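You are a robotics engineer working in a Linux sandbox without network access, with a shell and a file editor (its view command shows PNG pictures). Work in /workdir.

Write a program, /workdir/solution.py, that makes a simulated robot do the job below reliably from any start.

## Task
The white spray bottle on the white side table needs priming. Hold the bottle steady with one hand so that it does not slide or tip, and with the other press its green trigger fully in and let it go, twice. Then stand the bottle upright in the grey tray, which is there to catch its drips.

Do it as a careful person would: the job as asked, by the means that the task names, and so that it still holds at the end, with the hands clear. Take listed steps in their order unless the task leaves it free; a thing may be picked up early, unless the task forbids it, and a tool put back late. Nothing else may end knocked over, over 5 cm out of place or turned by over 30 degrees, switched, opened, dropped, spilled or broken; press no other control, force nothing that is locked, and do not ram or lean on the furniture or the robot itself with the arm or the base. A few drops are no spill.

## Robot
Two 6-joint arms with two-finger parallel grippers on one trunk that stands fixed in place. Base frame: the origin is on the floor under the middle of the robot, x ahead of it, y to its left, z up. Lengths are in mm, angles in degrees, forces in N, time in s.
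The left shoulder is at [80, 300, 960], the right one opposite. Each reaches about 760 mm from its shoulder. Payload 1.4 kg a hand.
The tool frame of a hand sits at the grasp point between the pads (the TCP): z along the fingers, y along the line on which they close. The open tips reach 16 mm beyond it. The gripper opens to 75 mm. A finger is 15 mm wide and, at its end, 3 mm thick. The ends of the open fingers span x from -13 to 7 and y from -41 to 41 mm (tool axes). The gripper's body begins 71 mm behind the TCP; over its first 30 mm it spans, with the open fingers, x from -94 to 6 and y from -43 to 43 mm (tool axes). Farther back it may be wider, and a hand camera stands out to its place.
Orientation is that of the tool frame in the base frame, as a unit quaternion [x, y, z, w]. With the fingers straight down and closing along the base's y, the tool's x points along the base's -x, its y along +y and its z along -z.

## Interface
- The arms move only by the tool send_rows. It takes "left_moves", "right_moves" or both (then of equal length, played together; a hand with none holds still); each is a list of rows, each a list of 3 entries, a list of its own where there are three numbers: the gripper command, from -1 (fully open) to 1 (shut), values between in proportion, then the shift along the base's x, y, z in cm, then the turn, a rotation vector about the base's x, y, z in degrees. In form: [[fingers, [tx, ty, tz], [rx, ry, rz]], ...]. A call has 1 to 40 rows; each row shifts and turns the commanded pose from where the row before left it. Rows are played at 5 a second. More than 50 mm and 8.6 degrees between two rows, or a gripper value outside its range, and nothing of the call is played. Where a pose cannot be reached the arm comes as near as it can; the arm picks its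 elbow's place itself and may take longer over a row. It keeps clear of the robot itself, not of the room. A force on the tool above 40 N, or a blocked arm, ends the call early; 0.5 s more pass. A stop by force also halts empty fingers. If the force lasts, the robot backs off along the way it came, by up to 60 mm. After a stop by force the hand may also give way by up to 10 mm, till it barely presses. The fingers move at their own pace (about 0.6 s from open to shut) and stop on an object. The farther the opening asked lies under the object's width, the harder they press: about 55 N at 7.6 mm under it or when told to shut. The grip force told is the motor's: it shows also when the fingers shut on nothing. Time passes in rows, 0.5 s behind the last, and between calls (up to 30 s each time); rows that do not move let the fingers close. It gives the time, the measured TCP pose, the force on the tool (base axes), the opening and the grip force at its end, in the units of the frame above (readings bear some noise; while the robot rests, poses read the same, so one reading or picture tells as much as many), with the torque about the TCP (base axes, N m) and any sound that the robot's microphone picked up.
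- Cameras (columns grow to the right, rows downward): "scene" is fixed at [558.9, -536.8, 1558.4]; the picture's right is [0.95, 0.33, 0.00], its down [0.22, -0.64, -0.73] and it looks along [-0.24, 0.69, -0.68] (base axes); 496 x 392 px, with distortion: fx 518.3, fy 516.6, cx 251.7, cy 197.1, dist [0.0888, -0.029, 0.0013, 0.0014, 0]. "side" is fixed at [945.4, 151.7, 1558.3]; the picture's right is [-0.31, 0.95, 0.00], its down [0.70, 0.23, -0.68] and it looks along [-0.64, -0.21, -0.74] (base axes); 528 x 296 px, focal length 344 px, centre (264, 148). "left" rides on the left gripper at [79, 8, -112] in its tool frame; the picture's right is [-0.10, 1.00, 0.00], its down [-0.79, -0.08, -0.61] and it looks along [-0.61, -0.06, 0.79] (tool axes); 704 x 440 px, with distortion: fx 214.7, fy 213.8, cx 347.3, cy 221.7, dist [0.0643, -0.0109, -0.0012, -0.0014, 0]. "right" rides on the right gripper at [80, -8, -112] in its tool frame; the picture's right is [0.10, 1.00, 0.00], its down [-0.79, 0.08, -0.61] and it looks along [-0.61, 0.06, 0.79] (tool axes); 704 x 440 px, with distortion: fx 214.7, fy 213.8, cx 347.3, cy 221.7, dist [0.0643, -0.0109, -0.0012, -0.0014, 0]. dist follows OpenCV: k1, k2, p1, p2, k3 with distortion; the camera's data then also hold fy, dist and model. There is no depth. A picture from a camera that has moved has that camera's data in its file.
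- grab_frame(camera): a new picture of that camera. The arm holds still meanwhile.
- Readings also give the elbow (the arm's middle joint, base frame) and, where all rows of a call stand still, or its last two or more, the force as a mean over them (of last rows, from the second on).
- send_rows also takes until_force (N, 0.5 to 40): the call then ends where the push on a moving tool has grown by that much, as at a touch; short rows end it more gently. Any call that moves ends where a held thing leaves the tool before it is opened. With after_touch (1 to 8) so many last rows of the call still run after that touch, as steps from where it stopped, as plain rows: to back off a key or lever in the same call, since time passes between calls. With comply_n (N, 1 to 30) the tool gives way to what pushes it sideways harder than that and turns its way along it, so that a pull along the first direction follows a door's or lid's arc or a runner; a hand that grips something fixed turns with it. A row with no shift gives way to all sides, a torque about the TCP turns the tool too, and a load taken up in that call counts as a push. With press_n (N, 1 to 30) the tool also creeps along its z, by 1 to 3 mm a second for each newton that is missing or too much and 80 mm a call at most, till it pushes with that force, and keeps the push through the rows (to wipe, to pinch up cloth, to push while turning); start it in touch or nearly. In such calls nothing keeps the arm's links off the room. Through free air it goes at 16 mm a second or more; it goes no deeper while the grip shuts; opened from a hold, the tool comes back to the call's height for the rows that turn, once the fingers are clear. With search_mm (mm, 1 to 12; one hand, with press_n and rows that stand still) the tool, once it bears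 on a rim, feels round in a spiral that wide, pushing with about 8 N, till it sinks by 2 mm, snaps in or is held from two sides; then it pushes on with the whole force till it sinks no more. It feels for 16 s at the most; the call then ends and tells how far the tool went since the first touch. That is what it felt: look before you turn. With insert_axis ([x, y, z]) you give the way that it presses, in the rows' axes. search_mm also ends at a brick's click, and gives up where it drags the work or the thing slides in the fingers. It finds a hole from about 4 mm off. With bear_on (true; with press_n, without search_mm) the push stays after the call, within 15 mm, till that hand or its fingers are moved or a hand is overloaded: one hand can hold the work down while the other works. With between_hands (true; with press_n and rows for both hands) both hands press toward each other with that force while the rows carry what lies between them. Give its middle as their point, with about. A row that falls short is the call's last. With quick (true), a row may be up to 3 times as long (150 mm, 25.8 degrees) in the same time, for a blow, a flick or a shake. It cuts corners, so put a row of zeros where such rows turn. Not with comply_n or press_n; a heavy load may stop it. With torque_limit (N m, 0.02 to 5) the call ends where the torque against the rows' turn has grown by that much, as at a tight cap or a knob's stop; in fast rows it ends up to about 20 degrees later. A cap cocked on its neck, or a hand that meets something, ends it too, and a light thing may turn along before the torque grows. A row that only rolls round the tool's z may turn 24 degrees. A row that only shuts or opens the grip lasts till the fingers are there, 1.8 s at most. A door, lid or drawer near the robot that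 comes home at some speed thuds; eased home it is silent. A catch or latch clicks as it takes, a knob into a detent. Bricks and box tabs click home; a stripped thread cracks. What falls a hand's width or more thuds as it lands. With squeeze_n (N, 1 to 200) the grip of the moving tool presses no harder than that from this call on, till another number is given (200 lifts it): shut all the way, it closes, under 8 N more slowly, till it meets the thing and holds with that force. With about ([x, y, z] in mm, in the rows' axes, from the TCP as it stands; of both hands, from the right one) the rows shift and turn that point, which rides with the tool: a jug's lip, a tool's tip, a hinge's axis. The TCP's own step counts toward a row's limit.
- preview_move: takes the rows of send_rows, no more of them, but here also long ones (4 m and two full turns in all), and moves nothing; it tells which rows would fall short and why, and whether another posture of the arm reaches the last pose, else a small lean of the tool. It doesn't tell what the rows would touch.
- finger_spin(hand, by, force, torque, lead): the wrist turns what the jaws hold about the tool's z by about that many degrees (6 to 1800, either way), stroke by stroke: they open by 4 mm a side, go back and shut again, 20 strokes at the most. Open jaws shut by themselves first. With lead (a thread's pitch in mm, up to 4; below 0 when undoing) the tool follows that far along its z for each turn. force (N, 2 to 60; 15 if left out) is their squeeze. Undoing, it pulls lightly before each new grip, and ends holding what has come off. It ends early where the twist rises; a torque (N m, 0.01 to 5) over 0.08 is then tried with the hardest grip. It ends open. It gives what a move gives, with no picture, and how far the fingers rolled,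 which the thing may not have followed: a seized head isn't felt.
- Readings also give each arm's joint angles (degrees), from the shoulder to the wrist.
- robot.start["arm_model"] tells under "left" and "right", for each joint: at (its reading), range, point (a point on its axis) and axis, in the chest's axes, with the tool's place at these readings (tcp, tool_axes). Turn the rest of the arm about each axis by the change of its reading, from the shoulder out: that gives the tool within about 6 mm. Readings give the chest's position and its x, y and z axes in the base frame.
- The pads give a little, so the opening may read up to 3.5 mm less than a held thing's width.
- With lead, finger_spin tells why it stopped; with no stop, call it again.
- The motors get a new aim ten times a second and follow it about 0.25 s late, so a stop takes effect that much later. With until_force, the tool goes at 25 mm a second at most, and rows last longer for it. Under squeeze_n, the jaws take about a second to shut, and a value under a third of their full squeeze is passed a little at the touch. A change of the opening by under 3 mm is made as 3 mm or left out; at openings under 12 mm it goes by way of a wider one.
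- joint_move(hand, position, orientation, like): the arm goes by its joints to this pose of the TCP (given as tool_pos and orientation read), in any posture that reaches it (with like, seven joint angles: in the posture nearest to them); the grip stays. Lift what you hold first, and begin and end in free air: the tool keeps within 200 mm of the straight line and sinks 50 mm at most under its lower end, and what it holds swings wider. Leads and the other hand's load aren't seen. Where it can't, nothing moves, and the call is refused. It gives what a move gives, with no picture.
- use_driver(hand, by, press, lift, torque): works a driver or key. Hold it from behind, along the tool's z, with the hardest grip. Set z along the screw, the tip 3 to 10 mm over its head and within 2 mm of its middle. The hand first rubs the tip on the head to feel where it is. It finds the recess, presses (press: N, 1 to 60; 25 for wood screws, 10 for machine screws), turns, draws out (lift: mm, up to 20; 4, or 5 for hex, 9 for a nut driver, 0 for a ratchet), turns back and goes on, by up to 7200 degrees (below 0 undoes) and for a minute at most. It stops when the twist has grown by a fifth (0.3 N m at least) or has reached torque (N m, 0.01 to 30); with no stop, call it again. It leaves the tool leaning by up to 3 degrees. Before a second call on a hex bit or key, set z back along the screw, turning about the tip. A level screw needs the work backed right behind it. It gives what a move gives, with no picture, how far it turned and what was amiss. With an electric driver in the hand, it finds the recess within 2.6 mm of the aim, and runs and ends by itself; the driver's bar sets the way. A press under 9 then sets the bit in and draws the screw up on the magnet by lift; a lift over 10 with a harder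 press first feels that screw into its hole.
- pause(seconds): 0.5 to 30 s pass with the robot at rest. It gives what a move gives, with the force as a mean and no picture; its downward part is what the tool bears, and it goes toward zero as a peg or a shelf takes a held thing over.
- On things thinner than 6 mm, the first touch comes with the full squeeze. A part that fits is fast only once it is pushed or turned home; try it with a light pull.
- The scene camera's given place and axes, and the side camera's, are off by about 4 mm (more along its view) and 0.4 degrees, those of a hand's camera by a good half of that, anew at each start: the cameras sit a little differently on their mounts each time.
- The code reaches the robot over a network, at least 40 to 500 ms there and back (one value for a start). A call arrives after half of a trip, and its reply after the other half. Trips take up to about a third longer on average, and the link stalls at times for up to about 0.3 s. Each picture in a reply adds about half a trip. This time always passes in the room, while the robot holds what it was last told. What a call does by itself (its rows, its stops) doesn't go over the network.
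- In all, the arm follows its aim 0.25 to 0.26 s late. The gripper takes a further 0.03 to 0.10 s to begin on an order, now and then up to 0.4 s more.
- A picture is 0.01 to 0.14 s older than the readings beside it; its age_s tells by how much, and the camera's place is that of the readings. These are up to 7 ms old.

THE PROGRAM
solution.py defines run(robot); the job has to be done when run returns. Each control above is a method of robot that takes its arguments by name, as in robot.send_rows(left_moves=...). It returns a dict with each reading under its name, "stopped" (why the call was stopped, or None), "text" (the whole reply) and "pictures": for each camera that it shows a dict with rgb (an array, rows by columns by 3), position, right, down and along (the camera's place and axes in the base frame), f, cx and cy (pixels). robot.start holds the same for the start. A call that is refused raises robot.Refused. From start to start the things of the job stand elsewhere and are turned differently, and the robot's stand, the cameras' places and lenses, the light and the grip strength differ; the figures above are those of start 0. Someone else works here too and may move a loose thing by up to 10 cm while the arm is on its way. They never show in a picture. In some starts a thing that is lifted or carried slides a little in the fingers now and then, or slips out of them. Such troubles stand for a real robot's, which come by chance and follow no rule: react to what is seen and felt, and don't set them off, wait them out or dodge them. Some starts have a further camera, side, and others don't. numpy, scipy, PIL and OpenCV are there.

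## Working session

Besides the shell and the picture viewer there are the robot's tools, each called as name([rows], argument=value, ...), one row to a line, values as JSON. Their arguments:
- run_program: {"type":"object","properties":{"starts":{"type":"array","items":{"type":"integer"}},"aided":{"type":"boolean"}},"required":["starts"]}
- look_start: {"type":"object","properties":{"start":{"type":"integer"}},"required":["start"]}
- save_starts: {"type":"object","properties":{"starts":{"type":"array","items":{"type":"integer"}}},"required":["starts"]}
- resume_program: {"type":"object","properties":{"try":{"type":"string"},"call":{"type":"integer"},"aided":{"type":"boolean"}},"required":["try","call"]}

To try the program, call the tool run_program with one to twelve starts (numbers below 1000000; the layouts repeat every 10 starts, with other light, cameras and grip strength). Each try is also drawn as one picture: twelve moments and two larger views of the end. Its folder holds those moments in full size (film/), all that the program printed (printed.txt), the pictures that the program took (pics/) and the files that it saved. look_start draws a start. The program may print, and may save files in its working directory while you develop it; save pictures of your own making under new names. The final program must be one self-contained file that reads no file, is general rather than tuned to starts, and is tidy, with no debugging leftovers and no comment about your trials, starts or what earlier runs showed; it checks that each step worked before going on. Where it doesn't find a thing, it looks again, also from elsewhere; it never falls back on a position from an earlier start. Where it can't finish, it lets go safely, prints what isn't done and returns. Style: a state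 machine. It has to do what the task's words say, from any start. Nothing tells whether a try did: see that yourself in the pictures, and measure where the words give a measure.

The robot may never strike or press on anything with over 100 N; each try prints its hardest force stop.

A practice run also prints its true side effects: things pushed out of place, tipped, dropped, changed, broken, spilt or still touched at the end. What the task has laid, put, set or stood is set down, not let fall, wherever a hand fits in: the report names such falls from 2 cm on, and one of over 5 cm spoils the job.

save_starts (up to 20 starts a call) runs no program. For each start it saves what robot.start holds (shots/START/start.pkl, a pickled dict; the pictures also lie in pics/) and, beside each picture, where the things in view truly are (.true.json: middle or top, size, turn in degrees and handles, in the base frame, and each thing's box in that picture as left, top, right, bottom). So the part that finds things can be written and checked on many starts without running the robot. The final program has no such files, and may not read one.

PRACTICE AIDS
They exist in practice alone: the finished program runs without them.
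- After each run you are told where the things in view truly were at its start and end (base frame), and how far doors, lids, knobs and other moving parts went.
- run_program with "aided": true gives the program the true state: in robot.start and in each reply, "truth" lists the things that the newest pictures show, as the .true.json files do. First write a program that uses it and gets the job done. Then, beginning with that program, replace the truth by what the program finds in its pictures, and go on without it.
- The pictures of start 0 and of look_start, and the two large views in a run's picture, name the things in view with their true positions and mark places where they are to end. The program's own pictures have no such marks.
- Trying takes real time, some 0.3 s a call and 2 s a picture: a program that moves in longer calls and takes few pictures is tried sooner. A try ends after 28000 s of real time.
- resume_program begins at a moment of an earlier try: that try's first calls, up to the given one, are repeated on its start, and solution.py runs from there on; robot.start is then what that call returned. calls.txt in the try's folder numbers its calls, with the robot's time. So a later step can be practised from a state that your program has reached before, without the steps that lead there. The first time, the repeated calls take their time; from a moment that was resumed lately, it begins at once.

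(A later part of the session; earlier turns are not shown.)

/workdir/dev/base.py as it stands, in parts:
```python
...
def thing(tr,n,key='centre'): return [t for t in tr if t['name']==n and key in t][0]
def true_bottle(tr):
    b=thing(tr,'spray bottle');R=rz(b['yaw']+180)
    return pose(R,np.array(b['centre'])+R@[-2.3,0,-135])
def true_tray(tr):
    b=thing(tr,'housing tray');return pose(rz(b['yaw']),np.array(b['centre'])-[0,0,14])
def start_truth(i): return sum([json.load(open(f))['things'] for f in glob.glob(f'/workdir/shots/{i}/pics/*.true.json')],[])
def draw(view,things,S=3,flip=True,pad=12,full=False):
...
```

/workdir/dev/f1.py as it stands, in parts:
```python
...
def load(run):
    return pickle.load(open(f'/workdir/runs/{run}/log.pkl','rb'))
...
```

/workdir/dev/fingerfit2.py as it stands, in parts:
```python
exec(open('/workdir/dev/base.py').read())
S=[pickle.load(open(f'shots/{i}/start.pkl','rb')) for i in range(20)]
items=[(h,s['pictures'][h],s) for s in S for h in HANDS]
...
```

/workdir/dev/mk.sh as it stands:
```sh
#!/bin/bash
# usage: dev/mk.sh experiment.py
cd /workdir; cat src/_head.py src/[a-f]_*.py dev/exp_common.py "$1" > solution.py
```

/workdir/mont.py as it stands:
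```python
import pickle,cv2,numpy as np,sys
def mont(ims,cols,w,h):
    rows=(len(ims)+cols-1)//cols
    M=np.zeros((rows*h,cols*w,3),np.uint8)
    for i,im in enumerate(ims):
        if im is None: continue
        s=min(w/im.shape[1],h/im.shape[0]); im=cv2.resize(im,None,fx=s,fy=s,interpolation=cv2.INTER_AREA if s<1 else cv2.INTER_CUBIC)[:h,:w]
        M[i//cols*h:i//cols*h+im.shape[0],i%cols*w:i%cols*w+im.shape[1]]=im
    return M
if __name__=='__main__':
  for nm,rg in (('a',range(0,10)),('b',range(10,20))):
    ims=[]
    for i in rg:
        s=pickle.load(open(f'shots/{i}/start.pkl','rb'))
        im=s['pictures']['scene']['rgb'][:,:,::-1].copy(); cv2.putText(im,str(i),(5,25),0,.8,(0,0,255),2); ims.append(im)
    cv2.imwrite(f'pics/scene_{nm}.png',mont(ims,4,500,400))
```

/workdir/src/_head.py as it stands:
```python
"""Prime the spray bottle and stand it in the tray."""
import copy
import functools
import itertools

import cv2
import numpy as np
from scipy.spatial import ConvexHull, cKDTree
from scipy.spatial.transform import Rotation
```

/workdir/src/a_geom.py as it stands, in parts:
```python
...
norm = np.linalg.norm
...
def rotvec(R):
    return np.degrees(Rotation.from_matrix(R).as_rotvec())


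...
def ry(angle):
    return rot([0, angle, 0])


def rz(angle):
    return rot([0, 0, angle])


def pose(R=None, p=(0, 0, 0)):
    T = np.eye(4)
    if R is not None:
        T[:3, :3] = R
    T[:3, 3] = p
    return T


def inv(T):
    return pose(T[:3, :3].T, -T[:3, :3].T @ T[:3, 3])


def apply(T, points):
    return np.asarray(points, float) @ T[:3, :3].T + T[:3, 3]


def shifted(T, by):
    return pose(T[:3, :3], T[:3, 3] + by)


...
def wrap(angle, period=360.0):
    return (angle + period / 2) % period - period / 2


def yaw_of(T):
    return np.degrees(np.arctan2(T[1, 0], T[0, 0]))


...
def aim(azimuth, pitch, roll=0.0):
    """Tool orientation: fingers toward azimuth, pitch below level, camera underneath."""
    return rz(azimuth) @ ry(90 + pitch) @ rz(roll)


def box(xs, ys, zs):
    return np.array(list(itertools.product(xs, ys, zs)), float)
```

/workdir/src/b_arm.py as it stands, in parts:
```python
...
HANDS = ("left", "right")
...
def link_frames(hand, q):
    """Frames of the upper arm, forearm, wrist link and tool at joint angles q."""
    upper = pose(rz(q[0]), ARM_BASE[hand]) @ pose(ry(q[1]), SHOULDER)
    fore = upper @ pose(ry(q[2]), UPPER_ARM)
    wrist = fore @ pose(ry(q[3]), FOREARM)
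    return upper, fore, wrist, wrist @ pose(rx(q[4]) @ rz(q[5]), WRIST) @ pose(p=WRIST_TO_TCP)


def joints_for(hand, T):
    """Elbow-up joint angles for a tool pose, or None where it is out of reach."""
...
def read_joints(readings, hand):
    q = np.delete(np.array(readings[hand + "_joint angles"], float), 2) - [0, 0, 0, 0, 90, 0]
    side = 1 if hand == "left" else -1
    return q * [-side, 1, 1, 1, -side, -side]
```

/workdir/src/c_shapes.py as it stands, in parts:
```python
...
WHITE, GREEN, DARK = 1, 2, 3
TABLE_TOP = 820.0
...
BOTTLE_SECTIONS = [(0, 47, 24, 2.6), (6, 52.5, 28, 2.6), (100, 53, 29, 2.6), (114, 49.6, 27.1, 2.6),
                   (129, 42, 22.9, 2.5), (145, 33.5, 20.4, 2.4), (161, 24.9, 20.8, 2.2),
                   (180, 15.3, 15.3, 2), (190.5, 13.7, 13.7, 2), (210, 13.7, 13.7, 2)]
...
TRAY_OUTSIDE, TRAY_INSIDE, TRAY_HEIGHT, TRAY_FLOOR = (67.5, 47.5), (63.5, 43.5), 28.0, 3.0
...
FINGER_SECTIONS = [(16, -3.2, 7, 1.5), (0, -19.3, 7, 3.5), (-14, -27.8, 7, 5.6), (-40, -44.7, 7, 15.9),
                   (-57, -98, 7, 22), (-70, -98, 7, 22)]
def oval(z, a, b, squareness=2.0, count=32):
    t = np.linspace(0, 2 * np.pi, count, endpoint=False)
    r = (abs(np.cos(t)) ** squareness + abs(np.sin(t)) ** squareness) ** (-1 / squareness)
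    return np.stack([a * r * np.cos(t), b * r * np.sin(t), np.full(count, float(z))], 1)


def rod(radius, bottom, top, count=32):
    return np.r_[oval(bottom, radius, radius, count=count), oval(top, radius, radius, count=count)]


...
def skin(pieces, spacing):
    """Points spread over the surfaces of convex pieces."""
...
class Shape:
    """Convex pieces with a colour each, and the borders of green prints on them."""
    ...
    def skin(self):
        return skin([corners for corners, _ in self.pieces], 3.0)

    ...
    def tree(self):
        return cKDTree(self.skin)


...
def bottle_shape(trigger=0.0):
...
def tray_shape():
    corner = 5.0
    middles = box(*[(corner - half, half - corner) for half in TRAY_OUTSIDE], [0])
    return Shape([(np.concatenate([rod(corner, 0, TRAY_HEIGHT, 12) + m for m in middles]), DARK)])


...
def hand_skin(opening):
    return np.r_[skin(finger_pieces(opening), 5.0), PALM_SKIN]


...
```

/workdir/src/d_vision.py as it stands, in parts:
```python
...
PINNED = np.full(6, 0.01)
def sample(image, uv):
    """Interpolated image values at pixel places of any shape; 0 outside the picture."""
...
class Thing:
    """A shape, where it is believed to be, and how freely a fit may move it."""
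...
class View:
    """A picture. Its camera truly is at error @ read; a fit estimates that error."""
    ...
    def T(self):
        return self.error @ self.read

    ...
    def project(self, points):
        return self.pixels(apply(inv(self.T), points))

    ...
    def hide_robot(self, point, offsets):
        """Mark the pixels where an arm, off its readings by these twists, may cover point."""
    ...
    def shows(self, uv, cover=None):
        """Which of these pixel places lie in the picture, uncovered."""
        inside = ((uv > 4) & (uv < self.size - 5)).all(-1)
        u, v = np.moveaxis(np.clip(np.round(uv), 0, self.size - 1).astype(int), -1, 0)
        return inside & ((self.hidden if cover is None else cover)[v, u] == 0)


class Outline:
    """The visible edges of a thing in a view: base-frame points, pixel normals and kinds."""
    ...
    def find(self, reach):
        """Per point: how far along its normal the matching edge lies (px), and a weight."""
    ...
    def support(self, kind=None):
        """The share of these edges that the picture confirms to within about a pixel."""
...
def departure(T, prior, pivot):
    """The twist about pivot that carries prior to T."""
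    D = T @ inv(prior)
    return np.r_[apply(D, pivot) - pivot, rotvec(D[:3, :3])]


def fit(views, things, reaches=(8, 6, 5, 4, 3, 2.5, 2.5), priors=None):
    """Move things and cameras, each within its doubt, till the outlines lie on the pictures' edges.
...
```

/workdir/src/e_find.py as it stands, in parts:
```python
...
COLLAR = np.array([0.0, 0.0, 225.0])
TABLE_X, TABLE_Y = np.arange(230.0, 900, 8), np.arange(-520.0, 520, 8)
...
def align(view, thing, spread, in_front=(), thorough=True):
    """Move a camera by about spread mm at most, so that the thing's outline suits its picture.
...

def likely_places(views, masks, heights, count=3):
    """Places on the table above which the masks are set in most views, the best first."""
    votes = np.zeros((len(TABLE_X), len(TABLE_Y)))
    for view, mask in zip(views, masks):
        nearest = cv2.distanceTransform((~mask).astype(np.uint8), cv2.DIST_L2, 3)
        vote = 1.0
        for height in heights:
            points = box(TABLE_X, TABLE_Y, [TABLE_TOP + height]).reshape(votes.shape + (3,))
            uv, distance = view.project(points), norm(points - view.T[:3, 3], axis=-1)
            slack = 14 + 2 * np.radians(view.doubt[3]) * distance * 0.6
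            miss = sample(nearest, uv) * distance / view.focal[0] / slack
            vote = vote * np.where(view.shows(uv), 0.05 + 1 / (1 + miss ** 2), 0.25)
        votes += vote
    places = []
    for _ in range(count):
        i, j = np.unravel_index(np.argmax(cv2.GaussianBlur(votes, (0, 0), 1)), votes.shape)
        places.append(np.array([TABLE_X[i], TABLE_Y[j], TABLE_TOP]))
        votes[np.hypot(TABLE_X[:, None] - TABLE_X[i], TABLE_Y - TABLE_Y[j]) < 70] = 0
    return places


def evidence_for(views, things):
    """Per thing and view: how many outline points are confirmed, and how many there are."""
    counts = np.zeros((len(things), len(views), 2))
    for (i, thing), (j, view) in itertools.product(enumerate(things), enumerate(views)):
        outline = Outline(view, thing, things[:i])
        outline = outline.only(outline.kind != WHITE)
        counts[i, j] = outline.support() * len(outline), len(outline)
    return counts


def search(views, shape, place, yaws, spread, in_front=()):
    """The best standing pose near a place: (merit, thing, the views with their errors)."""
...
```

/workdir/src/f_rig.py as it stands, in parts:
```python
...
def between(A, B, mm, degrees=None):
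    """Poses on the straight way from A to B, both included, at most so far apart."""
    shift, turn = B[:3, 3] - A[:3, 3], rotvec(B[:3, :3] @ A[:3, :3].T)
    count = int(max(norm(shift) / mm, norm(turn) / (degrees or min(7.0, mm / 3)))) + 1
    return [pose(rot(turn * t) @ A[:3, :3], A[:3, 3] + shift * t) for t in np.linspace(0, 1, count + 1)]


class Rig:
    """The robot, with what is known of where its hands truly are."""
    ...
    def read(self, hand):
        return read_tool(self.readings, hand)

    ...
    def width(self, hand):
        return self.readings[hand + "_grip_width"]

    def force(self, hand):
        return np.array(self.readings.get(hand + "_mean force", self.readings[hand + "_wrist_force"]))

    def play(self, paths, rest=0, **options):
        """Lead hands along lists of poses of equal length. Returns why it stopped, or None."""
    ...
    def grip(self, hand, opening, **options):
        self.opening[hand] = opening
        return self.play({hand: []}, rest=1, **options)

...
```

```bash
cd /workdir && cat > /tmp/t.py <<'E'
exec(open('/workdir/dev/base.py').read())
L=pickle.load(open('runs/007_start0/log.pkl','rb'))
print([e['tag'] for e in L])
ims=[cv2.resize(L[i]['pic']['rgb'][::-1,::-1,::-1][110:290,240:470],None,fx=3,fy=3,interpolation=cv2.INTER_CUBIC) for i in (7,8,9,12,17)]
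ims=[np.clip(255*(i/255)**.6,0,255).astype(np.uint8) for i in ims]
fs=sorted(glob.glob('runs/007_start0/film/*'));print(fs)
ims.append(cv2.imread(fs[6])[150:330,150:380])
cv2.imwrite('pics/a.png',mont(ims,3,640,500))
E
python /tmp/t.py
```

```text
['', '', '', '', 'held', '', '', '', '', '', 'w68', 'w64', 'w60', 'w56', 'w52', 'w48', 'w44', 'w0', 'w75', 'lift', 'lift', 'lift']
['runs/007_start0/film/00_0s.png', 'runs/007_start0/film/01_7s.png', 'runs/007_start0/film/02_21s.png', 'runs/007_start0/film/03_26s.png', 'runs/007_start0/film/04_38s.png', 'runs/007_start0/film/05_44s.png', 'runs/007_start0/film/06_55s.png', 'runs/007_start0/film/07_60s.png', 'runs/007_start0/film/08_72s.png', 'runs/007_start0/film/09_77s.png', 'runs/007_start0/film/10_87s.png', 'runs/007_start0/film/11_91s.png']
```

View /workdir/pics/a.png

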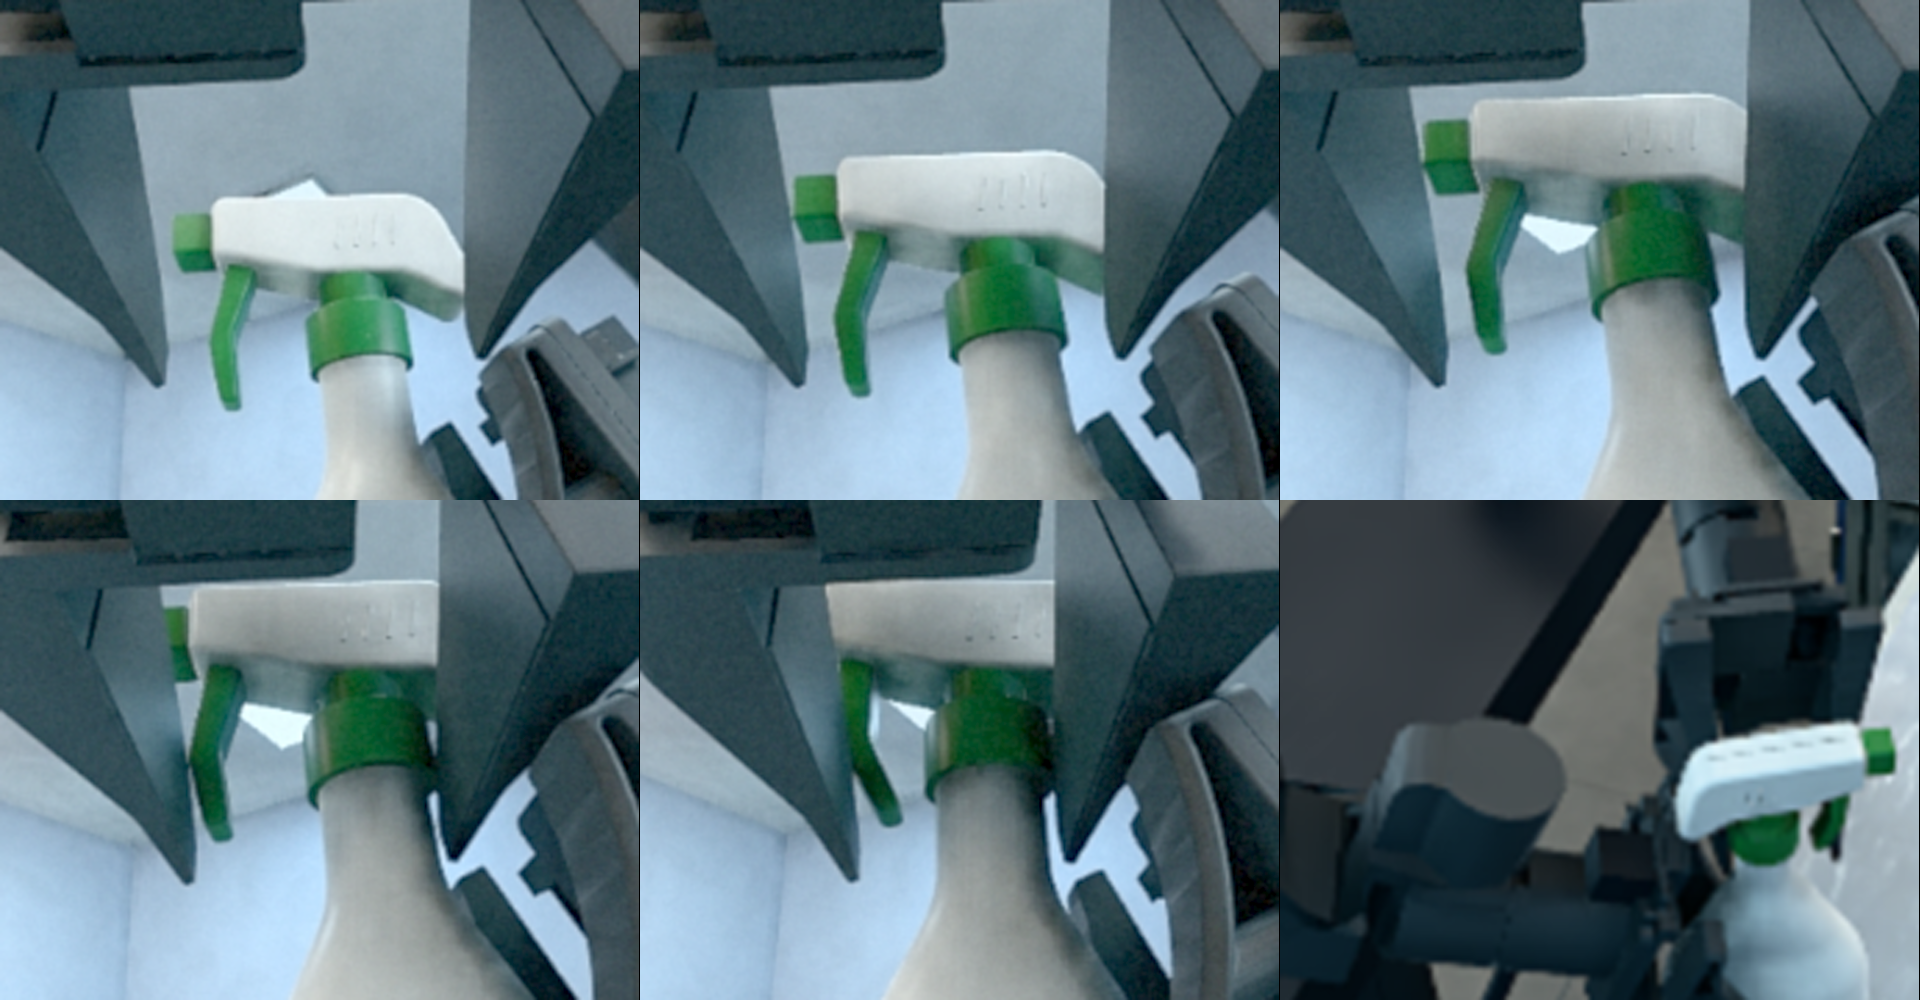

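```bash
cd /workdir && cat > /tmp/t.py <<'E'
exec(open('/workdir/dev/base.py').read())
L=pickle.load(open('runs/007_start0/log.pkl','rb'))
back=lambda T,d:T@pose(p=[0,0,-d])
H=pose(aim(0,22),[-9.4,-2.6,90]);P=pose(aim(-90,12),[15,6.9,201.4])
a=apply(H,hand_skin(56));b=apply(P,hand_skin(75));d,i=cKDTree(a).query(b);k=d.argmin();print(d[k],b[k])
d,i=bottle_shape().tree.query(b);k=d.argmin();print(d[k],b[k])
for e in L[-4:]: print(e['r']['right_joint angles'],read_joints(e['r'],'right'),e['r']['right_tool_pos'],e['r']['right_moment'])
E
python /tmp/t.py; tail -14 runs/007_start0/calls.txt
```

```text
0.6661796633968856 [-38.4  47.5 202.9]
3.2011347118515316 [-26.2  11.8 228.7]
[27.6, -4.2, 0.0, 152.9, -37.4, 91.2, 1.4] [ 27.6  -4.2 152.9 -37.4   1.2   1.4] [404.1, -122.8, 917.2] [0.35, 0.03, 0.04]
[28.0, -8.0, 0.0, 152.5, -30.3, 91.0, 0.3] [ 28.   -8.  152.5 -30.3   1.    0.3] [392.6, -125.9, 917.9] [0.03, -0.22, -0.04]
[28.0, -8.5, 0.0, 151.8, -28.2, 90.9, 0.2] [ 28.   -8.5 151.8 -28.2   0.9   0.2] [391.9, -126.2, 918.8] [0.01, -0.24, -0.08]
[27.7, -8.5, 0.0, 151.6, -28.1, 89.6, 0.5] [ 27.7  -8.5 151.6 -28.1  -0.4   0.5] [391.3, -124.1, 919.6] [-0.04, -0.07, -0.04]
63 74.8 s send_rows
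64 75.8 s send_rows
65 77.2 s send_rows
66 78.3 s send_rows
67 80.5 s send_rows
68 82.2 s send_rows
69 83.6 s send_rows
70 83.9 s grab_frame
71 85.8 s send_rows
72 87.2 s send_rows
73 87.4 s grab_frame
74 89.4 s send_rows
75 90.8 s send_rows
76 91.0 s grab_frame
```

```bash
cd /workdir && cat > dev/e6.py <<'E'
def extra(r): return [l for l in r['text'].split('\n') if not l.startswith(('left_','right_','chest','time','right joints','left joints'))]
def run(robot):
    robot.start.setdefault('pictures',{})
    g=Rig(robot);B=true_bottle(robot.start['truth']);H='right';g.opening[H]=0
    T0=g.read(H)
    def st(tag):
        b=thing(g.readings['truth'],'spray bottle');T=g.read(H)
        print(tag,(true_bottle(g.readings['truth'])-B)[:3,3],b['tilt'],T[:3,3]-T0[:3,3],rotvec(T0[:3,:3].T@T[:3,:3]),g.force(H),read_joints(g.readings,H),g.width(H),g.readings[H+'_finger_force'],extra(g.readings))
    g.grip(H,0,squeeze_n=200);st('hard')
    for k in range(9):
        g.play({H:between(T0,shifted(T0,[0,0,12]),5)},rest=2);st(f'up{k}')
    for k in range(3):
        g.play({H:between(T0,T0@pose(ry(-4)),5)},rest=2);st(f'pitch{k}')
    g.readings=robot.pause(seconds=10);st('pause')
E
dev/mk.sh dev/e6.py
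```

```text
(no output)
```

resume_program(try="007_start0", call=67, aided=true)

```text
start 0: the program ran to its end; ended at 114 s after 14 calls; force stops 0; side effects: spray is still touched; picture: runs/008_start0/film.png
truly, at the start (base frame, mm): spray bottle middle [418.0, -116.0, 955.0], turned -151.0 degrees; spray bottle trigger middle [450.0, -98.0, 1045.0], turned to -0.0 degrees (shut 0.0, open 20.0); housing tray top [575.0, 103.0, 823.0], turned -50.0 degrees; rubber stamp middle [621.0, 240.0, 859.0], turned -90.0 degrees; housing tray middle [575.0, 103.0, 834.0], turned -50.0 degrees; workpiece pallet middle [582.0, 590.0, 823.0], turned -90.0 degrees
truly, at the end (base frame, mm): spray bottle middle [384.0, -134.0, 977.0], turned -151.0 degrees; spray bottle trigger middle [416.0, -117.0, 1068.0], turned to -0.0 degrees (shut 0.0, open 20.0); housing tray top [575.0, 103.0, 823.0], turned -50.0 degrees; housing tray middle [575.0, 103.0, 834.0], turned -50.0 degrees; rubber stamp middle [621.0, 240.0, 859.0], turned -90.0 degrees
truly, parts that move: spray bottle trigger turns from 0 (shut) to 20 (open) degrees: -0 at the start, -0 to 20 on the way, -0 at the end
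hard [0. 0. 0.] 0 [ 0.  -0.1  0. ] [0. 0. 0.] [-1.5 -1.3  0.1] [ 27.7  -4.2 152.8 -37.2   1.2   0.4] 55.9 53.8 []
up0 [-2. -1.  0.] 1 [-2.7 -1.8  1.3] [-0.   1.6 -0. ] [ 1.2 -0.1 -6.1] [ 27.8  -5.7 152.  -33.3   1.2   0.4] 55.9 54.0 []
up1 [-7. -3.  1.] 3 [-8.  -4.1  3. ] [-0.1  3.6 -0.1] [ 1.6  0.2 -6.8] [ 27.8  -7.8 151.  -28.2   1.2   0.4] 55.9 53.8 []
up2 [-11.  -5.   3.] 5 [-12.9  -6.5   5.2] [-0.   5.9 -0.2] [ 0.7 -0.4 -8.5] [ 27.8  -9.6 149.5 -22.6   1.2   0.3] 55.9 54.1 []
up3 [-23. -11.   1.] 3 [-11.3  -5.3  21.3] [-0.2  5.3 -0.2] [ 0.4 -0.7 -6.2] [ 27.9 -11.9 147.7 -19.2   1.    0.3] 55.4 54.7 []
up4 [-27. -12.   2.] 5 [-15.1  -6.9  22.5] [-0.2  6.9 -0.2] [ 0.8 -0.1 -9.5] [ 27.9 -12.9 146.4 -15.1   1.    0.3] 55.4 54.8 []
up5 [-32. -14.   4.] 7 [-20.2  -9.6  23.9] [-0.2  9.1 -0.2] [  0.6  -0.1 -10.8] [ 27.9 -14.  145.1 -10.5   1.    0.3] 55.4 54.8 []
up6 [-36. -17.   5.] 9 [-25.2 -12.1  25.3] [-0.2 11.5 -0.3] [  0.5  -0.2 -11.9] [ 27.9 -14.8 143.4  -5.7   0.9   0.3] 55.4 54.6 []
up7 [-36. -17.  15.] 10 [-25.2 -12.6  36. ] [-0.3 12.  -0.3] [  0.7   0.1 -11.9] [ 27.8 -15.8 141.1  -1.8   0.9   0.3] 55.4 55.0 []
up8 [-36. -16.  26.] 10 [-24.2 -11.8  47.1] [-0.3 12.  -0.3] [  0.3  -0.1 -12.4] [ 27.8 -16.6 138.9   1.1   0.9   0.3] 55.4 54.9 []
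pitch0 [-35. -15.  28.] 7 [-22.6 -10.4  48.9] [-0.1  8.8 -0.3] [ 4.8  1.5 -5.8] [ 28.  -17.7 141.7  -3.8   1.3   0.3] 55.4 55.0 []
pitch1 [-36. -15.  26.] 4 [-22.3 -10.1  46.6] [-0.2  5.7 -0.2] [ 4.3  1.8 -6.1] [ 28.  -18.4 145.2  -9.7   1.2   0.4] 55.4 55.1 []
pitch2 [-36. -14.  23.] 0 [-21.3  -9.3  43.9] [-0.3  1.9 -0.2] [ 3.3  1.9 -6.2] [ 28.  -18.6 149.3 -17.5   1.    0.3] 55.4 54.6 []
pause [-36. -15.  22.] 1 [-21.4  -9.3  43.6] [-0.3  1.5 -0.3] [ 2.5  1.  -6.3] [ 28.1 -18.6 149.7 -18.2   1.2   0.2] 55.4 55.5 []
```

```bash
cd /workdir && cat > /tmp/t.py <<'E'
exec(open('/workdir/dev/base.py').read())
np.set_printoptions(precision=2)
h='right'
q0=np.array([27.7,-4.2,152.8,-37.2,1.2,0.4]);T0=link_frames(h,q0)[3]
def jac(h,q,point):
    T=link_frames(h,q)[3];local=apply(inv(T),point)
    return np.array([(apply(link_frames(h,q+np.eye(6)[k]*.01)[3],local)-point)[2]/np.radians(.01) for k in range(6)])
for up,p,q in((96,0,[27.8,-15.8,141.1,-1.8,.9,.3]),(108,0,[27.8,-16.6,138.9,1.1,.9,.3]),(108,-4,[28,-17.7,141.7,-3.8,1.3,.3]),(108,-8,[28,-18.4,145.2,-9.7,1.2,.4]),(108,-12,[28.1,-18.6,149.7,-18.2,1.2,.2])):
    q=np.array(q);C=shifted(T0,[0,0,up])@pose(ry(p));qc=joints_for(h,C)
    T=link_frames(h,q)[3];J=jac(h,q,T[:3,3]+10*np.array([.87,.48,0]))
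    print(qc-q,J,np.radians(qc-q)[1:4]/J[1:4]*1e3)
E
python /tmp/t.py
```

```text
[-0.1  -2.53 -3.09 -6.48  0.3   0.1 ] [   0.   -348.76 -420.62 -186.      1.22    0.13] [0.13 0.13 0.61]
[-0.1  -2.51 -3.2  -6.29  0.3   0.1 ] [   0.   -350.04 -425.44 -186.3     1.22    0.13] [0.12 0.13 0.59]
[-0.27 -2.59 -1.77 -8.43 -0.04  0.03] [   0.   -351.86 -432.1  -195.44    1.71    0.06] [0.13 0.07 0.75]
[-0.24 -2.57 -1.2  -9.93  0.11 -0.16] [   0.   -352.57 -435.88 -203.77    1.38    0.2 ] [0.13 0.05 0.85]
[-0.31 -2.42 -1.81 -9.27  0.15 -0.04] [   0.   -354.   -438.19 -214.13    1.25    0.12] [0.12 0.07 0.76]
```

```bash
cd /workdir && python - <<'E'
s=open('src/e_find.py').read()
a=s.index("def likely_places");b=s.index("def evidence_for")
s=s[:a]+'''def table_grid(height):
    return box(TABLE_X, TABLE_Y, [TABLE_TOP + height]).reshape(len(TABLE_X), len(TABLE_Y), 3)


def colour_votes(view, mask, heights):
    """For each place on the table: how near the mask is to where these heights above it show."""
    nearest = cv2.distanceTransform((~mask).astype(np.uint8), cv2.DIST_L2, 3)
    votes = 1.0
    for points in map(table_grid, heights):
        uv, distance = view.project(points), norm(points - view.T[:3, 3], axis=-1)
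        miss = sample(nearest, uv) * distance / view.focal[0] / (8 + np.radians(view.doubt[3]) * distance)
        votes = votes * np.where(view.shows(uv), 0.05 + 1 / (1 + miss ** 2), 0.25)
    return votes


def bottle_votes(view):
    return colour_votes(view, view.green > 0.5, (COLLAR[2] - 5, 60))


def stamp_votes(view):
    red, green, blue = np.moveaxis(view.image, -1, 0)
    return colour_votes(view, (red - blue > 0.13 * (red + blue) + 6) & (red > green), (15, 60))


def tray_votes(view):
    """For each place on the table: how much darker it is than the top on most sides of it."""
    uv = view.project(table_grid(TRAY_HEIGHT / 2))
    seen, light = view.shows(uv), sample(view.light, uv)
    middle = cv2.blur(light, (7, 7))
    ring = np.round(oval(0, 14, 14, count=16)[:, :2]).astype(int)
    around = np.sort([np.roll(light, step, (0, 1)) for step in ring], 0)[5]
    return np.clip(1 - middle / (around + 1), 0, 0.5) * (cv2.blur(seen.astype(np.float32), (7, 7)) > 0.7)


def best_places(votes, count):
    """The peaks of a vote over the table, the highest first."""
    votes = cv2.GaussianBlur(votes, (0, 0), 1)
    places = []
    for _ in range(count):
        i, j = np.unravel_index(np.argmax(votes), votes.shape)
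        places.append(np.array([TABLE_X[i], TABLE_Y[j], TABLE_TOP]))
        votes[np.hypot(TABLE_X[:, None] - TABLE_X[i], TABLE_Y - TABLE_Y[j]) < 70] = 0
    return places


'''+s[b:]
open('src/e_find.py','w').write(s)
E
cat > dev/f1.py <<'E'
exec(open('/workdir/dev/base.py').read())
ims=[]
for run in sorted(os.listdir('runs')):
    if not run.startswith('004'): continue
    L=pickle.load(open(f'/workdir/runs/{run}/log.pkl','rb'));tr=start_truth(int(run.split('start')[1]))
    B=true_bottle(tr);Tr=true_tray(tr);S=np.array(thing(tr,'rubber stamp')['centre'])
    views=[View(e['cam'],e['pic'],e['r']) for e in L if e['tag']=='survey']
    for v in views: v.hide_robot(np.array([500,0,950.]),Z)
    t=time.time()
    pb=best_places(sum(map(bottle_votes,views)),2);pt=best_places(sum(map(tray_votes,views)),2);sv=sum(map(stamp_votes,views));ps=best_places(sv,2)
    print(run,'b',pb[0][:2]-B[:2,3],'t',pt[0][:2]-Tr[:2,3],'s',ps[0][:2]-S[:2],round(sv.max(),1))
    m,th,vs=search(views,tray_shape(),pt[0],np.arange(0,180,12),40,[Thing(bottle_shape(),B)])
    c=evidence_for(vs,[Thing(bottle_shape(),B),th])[1]
    d=departure(th.T,Tr,Tr[:3,3]);print('   ',round(m),d[:2],round(wrap(yaw_of(th.T)-yaw_of(Tr),180),1),[(v.name,int(a),int(b)) for v,(a,b) in zip(vs,c)],round(time.time()-t,2))
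    ims+=[draw(v,[th]) for v in vs]
cv2.imwrite('pics/a.png',mont(ims,8,230,180))
E
python dev/f1.py
```

```text
004_start0 b [-10.  -10.9] t [ 15. -47.] s [  1. -16.] 3.7
    145 [-3.4  8. ] 0.4 [('scene', 77, 82), ('right', 29, 29), ('left', 68, 81), ('side', 65, 67)] 1.96
004_start1 b [44.2 -3.7] t [-182.  -44.] s [12. -8.] 3.7
    28 [-162.3  -49. ] -4.9 [('scene', 31, 76), ('right', 52, 70), ('left', 0, 0), ('side', 9, 36)] 1.54
004_start15 b [ -7.4 -24.8] t [13. -5.] s [2. 0.] 3.2
    130 [10.3 -2.7] -0.0 [('scene', 34, 34), ('right', 59, 60), ('left', 55, 55), ('side', 52, 57)] 1.41
004_start18 b [ 1.2 -2.8] t [-29.   5.] s [ 4. -1.] 3.5
    163 [9.4 7.3] -0.0 [('scene', 66, 67), ('right', 64, 64), ('left', 57, 60), ('side', 68, 71)] 1.48
004_start19 b [-16.2  -6.5] t [  0. -25.] s [ 7. 10.] 4.0
    129 [11.9 -0.7] -0.2 [('scene', 60, 61), ('right', 51, 51), ('left', 49, 49), ('side', 39, 39)] 1.56
004_start3 b [ -9.4 -41.9] t [ 39. -21.] s [ -8. -17.] 2.9
    122 [10.2  3.2] -0.8 [('scene', 52, 54), ('right', 44, 44), ('left', 53, 61), ('side', 45, 46)] 1.15
004_start4 b [14.1 14. ] t [ 37. -53.] s [ -2. -30.] 2.6
    97 [ 9.1 -8.5] -0.2 [('scene', 42, 46), ('right', 31, 31), ('left', 68, 68), ('side', 40, 69)] 1.27
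004_start6 b [  9.3 -27.5] t [ 15. -55.] s [-4. -8.] 4.4
    115 [12.7  1.2] 0.4 [('scene', 25, 26), ('right', 32, 32), ('left', 71, 72), ('side', 56, 58)] 1.34
004_start7 b [10.2  9.4] t [ 22. -15.] s [-9. -6.] 3.0
    99 [7.1 4.9] -0.4 [('scene', 62, 62), ('right', 19, 21), ('left', 53, 57), ('side', 48, 69)] 1.72
```

View /workdir/pics/a.png

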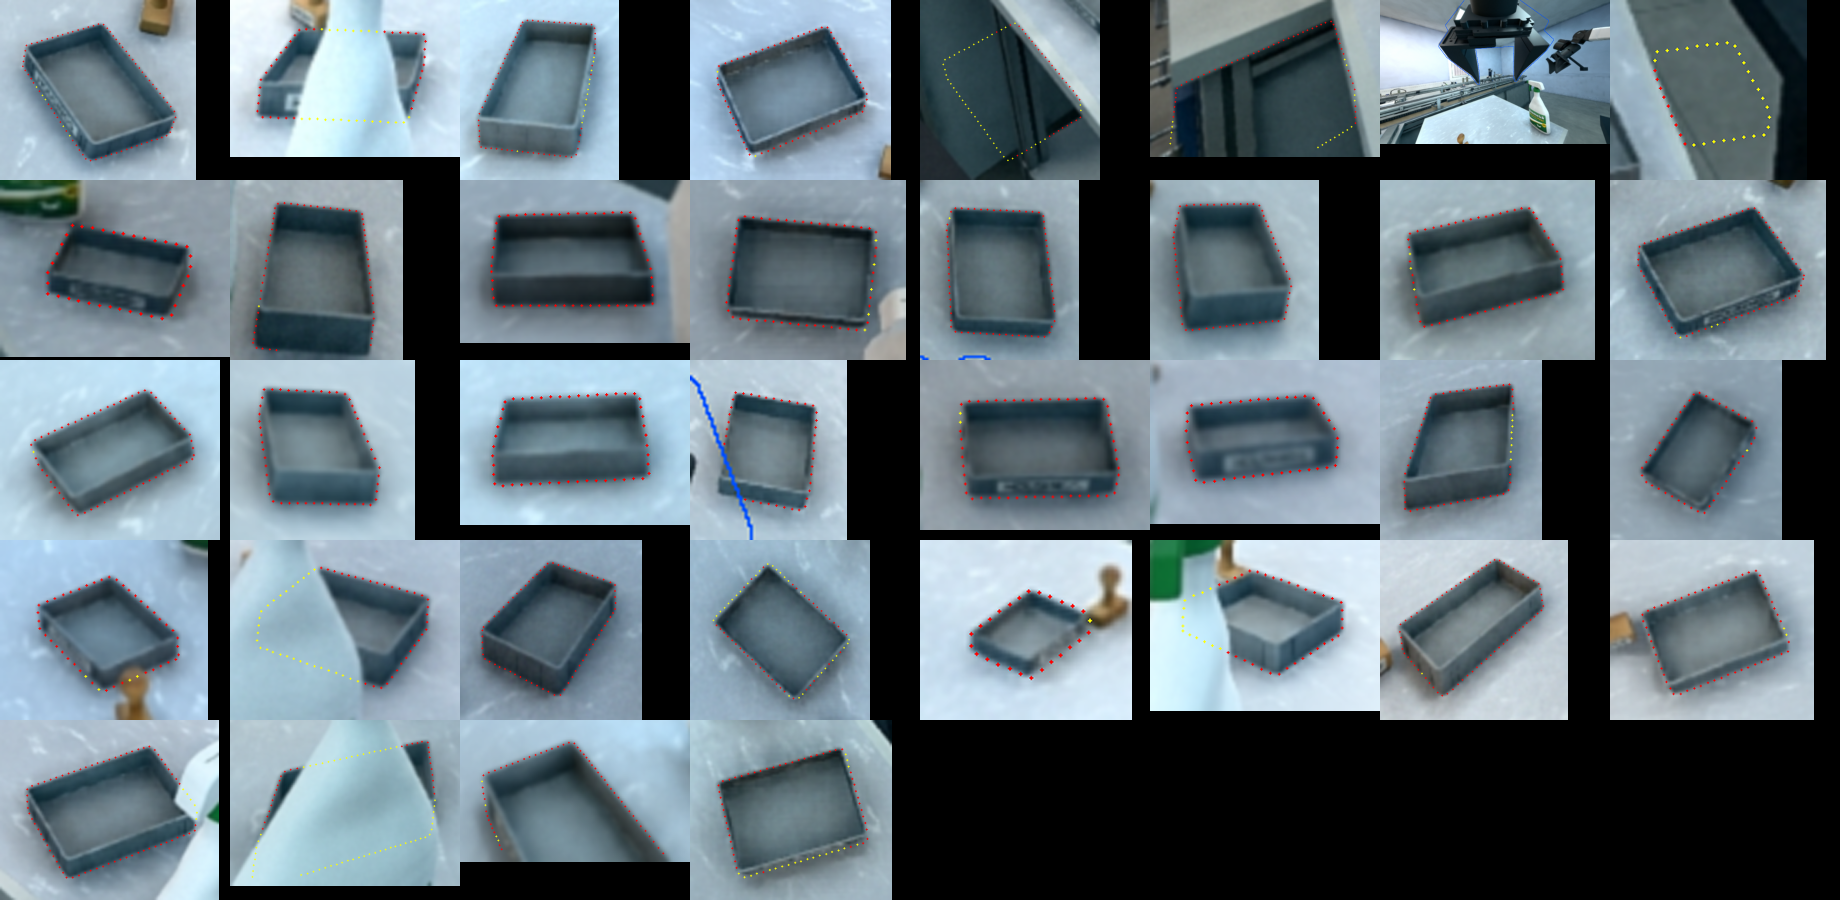

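```bash
cd /workdir && cat > dev/f4.py <<'E'
exec(open('/workdir/dev/base.py').read())
np.set_printoptions(precision=2)
items=[]
for i in range(20):
    s=pickle.load(open(f'shots/{i}/start.pkl','rb'))
    items+=[(i,c,s['pictures'][c],s) for c in('scene','side')]
for run in sorted(os.listdir('runs')):
    if run.startswith('004'): items+=[(int(run.split('start')[1]),e['cam'],e['pic'],e['r']) for e in pickle.load(open(f'runs/{run}/log.pkl','rb')) if e['tag']=='survey']
rows=[];rb=[]
for i,c,p,r in items:
    tr=start_truth(i);B=Thing(bottle_shape(),true_bottle(tr),PINNED);T=Thing(tray_shape(),true_tray(tr),PINNED)
    v=View(c,p,r);v.hide_robot(T.T[:3,3],Z)
    if c in HANDS: align(v,B,40)
    else: align(v,T,15,[B],False)
    fit([v],[B,T],priors=[B.T,T.T,np.eye(4)])
    o=Outline(v,T,[B],1.5)
    if len(o)<50 or o.support()<.7: continue
    off,w=o.find(2.5);k=w>.4;mm=norm(v.T[:3,3]-T.T[:3,3])/v.focal[0]
    n=o.normals;A=np.c_[n,o.local[:,2]>27,o.local[:,2]<1,(o.local[:,2]>=1)&(o.local[:,2]<=27)][k]
    # mean outward offset after a free image shift
    x=np.linalg.lstsq(np.c_[n,np.ones(len(n))][k],off[k],rcond=None)[0]
    rows.append((c in HANDS,mm,x[2],*[np.mean(off[k][A[:,j]>0]) if A[:,j].sum()>3 else np.nan for j in(2,3,4)]))
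    o=Outline(v,B,[],1.5);off,w=o.find(2.5)
    if len(o)>50: rb.append((c in HANDS,*[np.mean(off[(w>.2)&(o.kind==kk)]) for kk in(WHITE,GREEN)]))
R=np.array(rows);R=R[np.argsort(R[:,1])]
for part in np.array_split(R[R[:,0]==0],5): print(np.nanmean(part,0),np.nanstd(part[:,2]))
print(np.nanmean(R[R[:,0]==1],0),np.nanstd(R[R[:,0]==1,2]))
rb=np.array(rb);print([np.nanmean(rb[rb[:,0]==k],0) for k in(0,1)])
E
python dev/f4.py 2>&1 | grep -v Warn
```

```text
[ 0.    1.98 -0.72 -0.52 -0.82 -0.64] 0.04670930572619426
[ 0.    2.37 -0.64 -0.59 -0.69 -0.76] 0.09083434486812815
[ 0.    2.66 -0.71 -0.56 -0.77 -0.77] 0.13765674589427254
[ 0.    3.05 -0.45 -0.31 -0.55 -0.72] 0.10002589434095228
[ 0.    4.07 -0.39 -0.34 -0.43 -0.5 ] 0.12816155192945336
[ 1.    2.98 -0.59 -0.39 -0.52 -0.63] 0.24635504609412803
[array([ 0.  ,  0.07, -0.09]), array([ 1.  ,  0.08, -0.1 ])]
```

```bash
cd /workdir && python - <<'E'
s=open('src/c_shapes.py').read()
s=s.replace("""    corner = 5.0
    middles = box(*[(corner - half, half - corner) for half in TRAY_OUTSIDE], [0])
    return Shape([(np.concatenate([rod(corner, 0, TRAY_HEIGHT, 12) + m for m in middles]), DARK)])""",
"""    middles = box(*[(6 - half, half - 6) for half in TRAY_OUTSIDE], [0])
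    corner = np.r_[oval(0.5, 3.7, 3.7, count=12), oval(TRAY_HEIGHT - 0.5, 4.9, 4.9, count=12)]
    return Shape([(np.concatenate([corner + middle for middle in middles]), DARK)])""")
open('src/c_shapes.py','w').write(s)
s=open('src/e_find.py').read()
a=s.index("def tray_votes");b=s.index("def best_places")
s=s[:a]+'''def tray_votes(view):
    """For each place on the table: how much darker it is than the white top on most sides of it."""
    uv = view.project(table_grid(TRAY_HEIGHT / 2))
    seen = view.shows(uv).astype(np.float32)
    light = sample(view.light, uv) * seen
    light = np.clip(light / (np.percentile(light, 90) + 1), 0, 1)
    middle = cv2.blur(light, (11, 11))
    ring = np.round(oval(0, 12.5, 12.5, count=16)[:, :2]).astype(int)
    around = np.sort([np.roll(light, step, (0, 1)) for step in ring], 0)[3]
    return np.clip(around - middle, 0, 0.4) * (cv2.blur(seen, (11, 11)) > 0.7)


'''+s[b:]
open('src/e_find.py','w').write(s)
E
python dev/f4.py 2>&1 | grep -v Warn; python dev/f1.py
```

```text
[ 0.    1.87  0.04 -0.    0.11  0.11] 0.13879198587980965
[ 0.    2.27 -0.27 -0.19 -0.4  -0.08] 0.39416274592420797
[ 0.    2.51 -0.06 -0.09  0.05 -0.1 ] 0.1547098265283152
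[ 0.    2.88 -0.03 -0.05  0.02 -0.11] 0.1142012627466935
[ 0.    3.94  0.    0.01  0.04 -0.24] 0.07400728965965261
[ 1.    2.97 -0.05 -0.04 -0.03  0.04] 0.16448822560188794
[array([ 0.  ,  0.05, -0.1 ]), array([ 1.  ,  0.  , -0.12])]
004_start0 b [-10.  -10.9] t [-1. -7.] s [  1. -16.] 3.7
    145 [-2.4  0. ] 0.4 [('scene', 78, 81), ('right', 27, 27), ('left', 65, 80), ('side', 65, 66)] 2.17
004_start1 b [44.2 -3.7] t [ 18. -28.] s [12. -8.] 3.7
    94 [ 8.8 -5.6] -0.3 [('scene', 66, 66), ('right', 61, 61), ('left', 2, 42), ('side', 37, 37)] 1.61
004_start15 b [ -7.4 -24.8] t [-3.  3.] s [2. 0.] 3.2
    132 [ 3.5 -0.9] 0.2 [('scene', 32, 32), ('right', 59, 59), ('left', 54, 54), ('side', 55, 56)] 1.96
004_start18 b [ 1.2 -2.8] t [ 3. -3.] s [ 4. -1.] 3.5
    162 [ 1.8 -2.8] -0.0 [('scene', 66, 67), ('right', 64, 64), ('left', 55, 59), ('side', 68, 70)] 2.28
004_start19 b [-16.2  -6.5] t [ 0. 15.] s [ 7. 10.] 4.0
    127 [1.1 2.3] 0.4 [('scene', 60, 60), ('right', 51, 51), ('left', 49, 49), ('side', 37, 39)] 2.07
004_start3 b [ -9.4 -41.9] t [-9. -5.] s [ -8. -17.] 2.9
    128 [-1.  -1.8] -0.6 [('scene', 52, 53), ('right', 44, 44), ('left', 59, 61), ('side', 44, 46)] 1.59
004_start4 b [14.1 14. ] t [ 21. -21.] s [ -2. -30.] 2.6
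    113 [ 4.3 -2.9] 0.5 [('scene', 42, 45), ('right', 30, 30), ('left', 68, 68), ('side', 54, 67)] 1.64
004_start6 b [  9.3 -27.5] t [ -9. -23.] s [-4. -8.] 4.4
    115 [-0.   0.7] -0.0 [('scene', 24, 25), ('right', 31, 31), ('left', 71, 72), ('side', 56, 57)] 1.42
004_start7 b [10.2  9.4] t [-10.  -7.] s [-9. -6.] 3.0
    103 [-1.4 -0.2] -0.3 [('scene', 61, 61), ('right', 17, 17), ('left', 50, 58), ('side', 55, 68)] 1.62
```

```bash
cd /workdir && cat > dev/g1.py <<'E'
exec(open('/workdir/dev/base.py').read())
S=np.array(FINGER_SECTIONS)[::-1]
def pts(pieces): return skin(pieces,1.5)
def parts(ang):
    P=bottle_shape(ang).pieces;n=len(BOTTLE_SECTIONS)-1
    return dict(neck=pts([p for p,_ in P[n-3:n+1]]),head=pts([p for p,_ in P[n+2:n+5]]),trig=pts([p for p,_ in P[n+5:]]))
P0,P20=parts(0.),parts(20.)
def inprof(p): return (p[:,2]<=15)&(p[:,0]<=6)&(p[:,0]>=np.interp(p[:,2],S[:,0],S[:,1]))
def ok_pinch(T):
    I=inv(T);s=np.sign(T[0,1])
    h=apply(I,P0['head']);h=h[inprof(h)]
    if len(h) and (abs(h[:,1])>20).any(): return False
    for PP in(P0,P20):
        t=apply(I,PP['trig']);k=inprof(t)
        if k.sum()<12: return False
        if PP['trig'][k][np.argmax(s*t[k,1]),2]>231: return False
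    n=apply(I,P0['neck']);k=inprof(n)
    if not k.any(): return False
    c=P0['neck'][k][np.argmin(s*n[k,1]+.001*n[k,0])]
    return c[2]>184 and abs(c[:2]@T[:2,1])/norm(c[:2])>.97
def ok_neck(T):
    I=inv(T)
    for nm in('head','trig'):
        h=apply(I,P0[nm]);h=h[inprof(h)]
        if len(h) and ((abs(h[:,1])>13)&(abs(h[:,1])<29+np.interp(h[:,2],S[:,0],S[:,3]))).any() and nm=='head': return False
    h=apply(I,P0['head'])
    if ((h[:,2]<-62)&(h[:,0]>-98)).any(): return False
    n=apply(I,P0['neck']);k=inprof(n)
    if not k.any(): return False
    c=P0['neck'][k][np.argmax(n[k,1])]
    return c[2]>184 and abs(c[:2]@T[:2,1])/norm(c[:2])>.985
from scipy.ndimage import distance_transform_edt as edt
ds=np.arange(-16,22,1.5);zs=np.arange(170,225,1.5)
for name,f,azs,side in(('pinch',ok_pinch,(70,80,90,100,110,120),15),('neck',ok_neck,(0,60,70,80,90,100,110,180),0)):
  for az in azs:
    out=[]
    for th in(0,10,20,30):
        R=aim(az,th);a=rz(az)[:,0];c=R[:,1]*np.sign(R[0,1]+1e-9)
        M=np.array([[f(pose(R,side*c-d*a+[0,0,z])) for z in zs] for d in ds]);E=edt(np.pad(M,1))[1:-1,1:-1]*1.5
        i,j=np.unravel_index(cv2.GaussianBlur(E,(0,0),.7).argmax(),E.shape);out.append(f'{th}: r{E[i,j]:.1f} d{ds[i]:.0f} z{zs[j]:.0f}')
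    print(name,az,' | '.join(out))
E
time python dev/g1.py
```

```text
pinch 70 0: r2.1 d-8 z186 | 10: r0.0 d-16 z170 | 20: r0.0 d-16 z170 | 30: r0.0 d-16 z170
pinch 80 0: r4.2 d0 z194 | 10: r2.1 d-1 z186 | 20: r0.0 d-16 z170 | 30: r0.0 d-16 z170
pinch 90 0: r5.4 d-4 z192 | 10: r4.2 d4 z194 | 20: r3.0 d5 z190 | 30: r1.5 d11 z192
pinch 100 0: r7.5 d-4 z194 | 10: r6.4 d0 z194 | 20: r5.4 d6 z196 | 30: r1.5 d12 z194
pinch 110 0: r8.5 d-6 z196 | 10: r6.4 d2 z196 | 20: r3.0 d8 z194 | 30: r0.0 d-16 z170
pinch 120 0: r6.7 d0 z197 | 10: r4.2 d6 z198 | 20: r0.0 d-16 z170 | 30: r0.0 d-16 z170
neck 0 0: r15.9 d-1 z209 | 10: r16.2 d-1 z209 | 20: r15.0 d0 z210 | 30: r12.8 d4 z212
neck 60 0: r3.0 d14 z192 | 10: r1.5 d14 z192 | 20: r0.0 d-16 z170 | 30: r0.0 d-16 z170
neck 70 0: r3.0 d14 z192 | 10: r1.5 d14 z194 | 20: r0.0 d-16 z170 | 30: r0.0 d-16 z170
neck 80 0: r3.4 d-1 z194 | 10: r1.5 d4 z192 | 20: r1.5 d17 z196 | 30: r0.0 d-16 z170
neck 90 0: r5.4 d-6 z192 | 10: r3.4 d2 z192 | 20: r2.1 d5 z191 | 30: r0.0 d-16 z170
neck 100 0: r7.5 d-2 z196 | 10: r6.4 d-1 z192 | 20: r4.7 d5 z194 | 30: r1.5 d12 z197
neck 110 0: r9.5 d-4 z197 | 10: r6.4 d2 z196 | 20: r3.0 d8 z194 | 30: r0.0 d-16 z170
neck 180 0: r10.5 d5 z212 | 10: r7.5 d11 z216 | 20: r4.5 d14 z220 | 30: r1.5 d14 z224
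real	1m6.069s
user	1m3.381s
sys	0m0.166s
```

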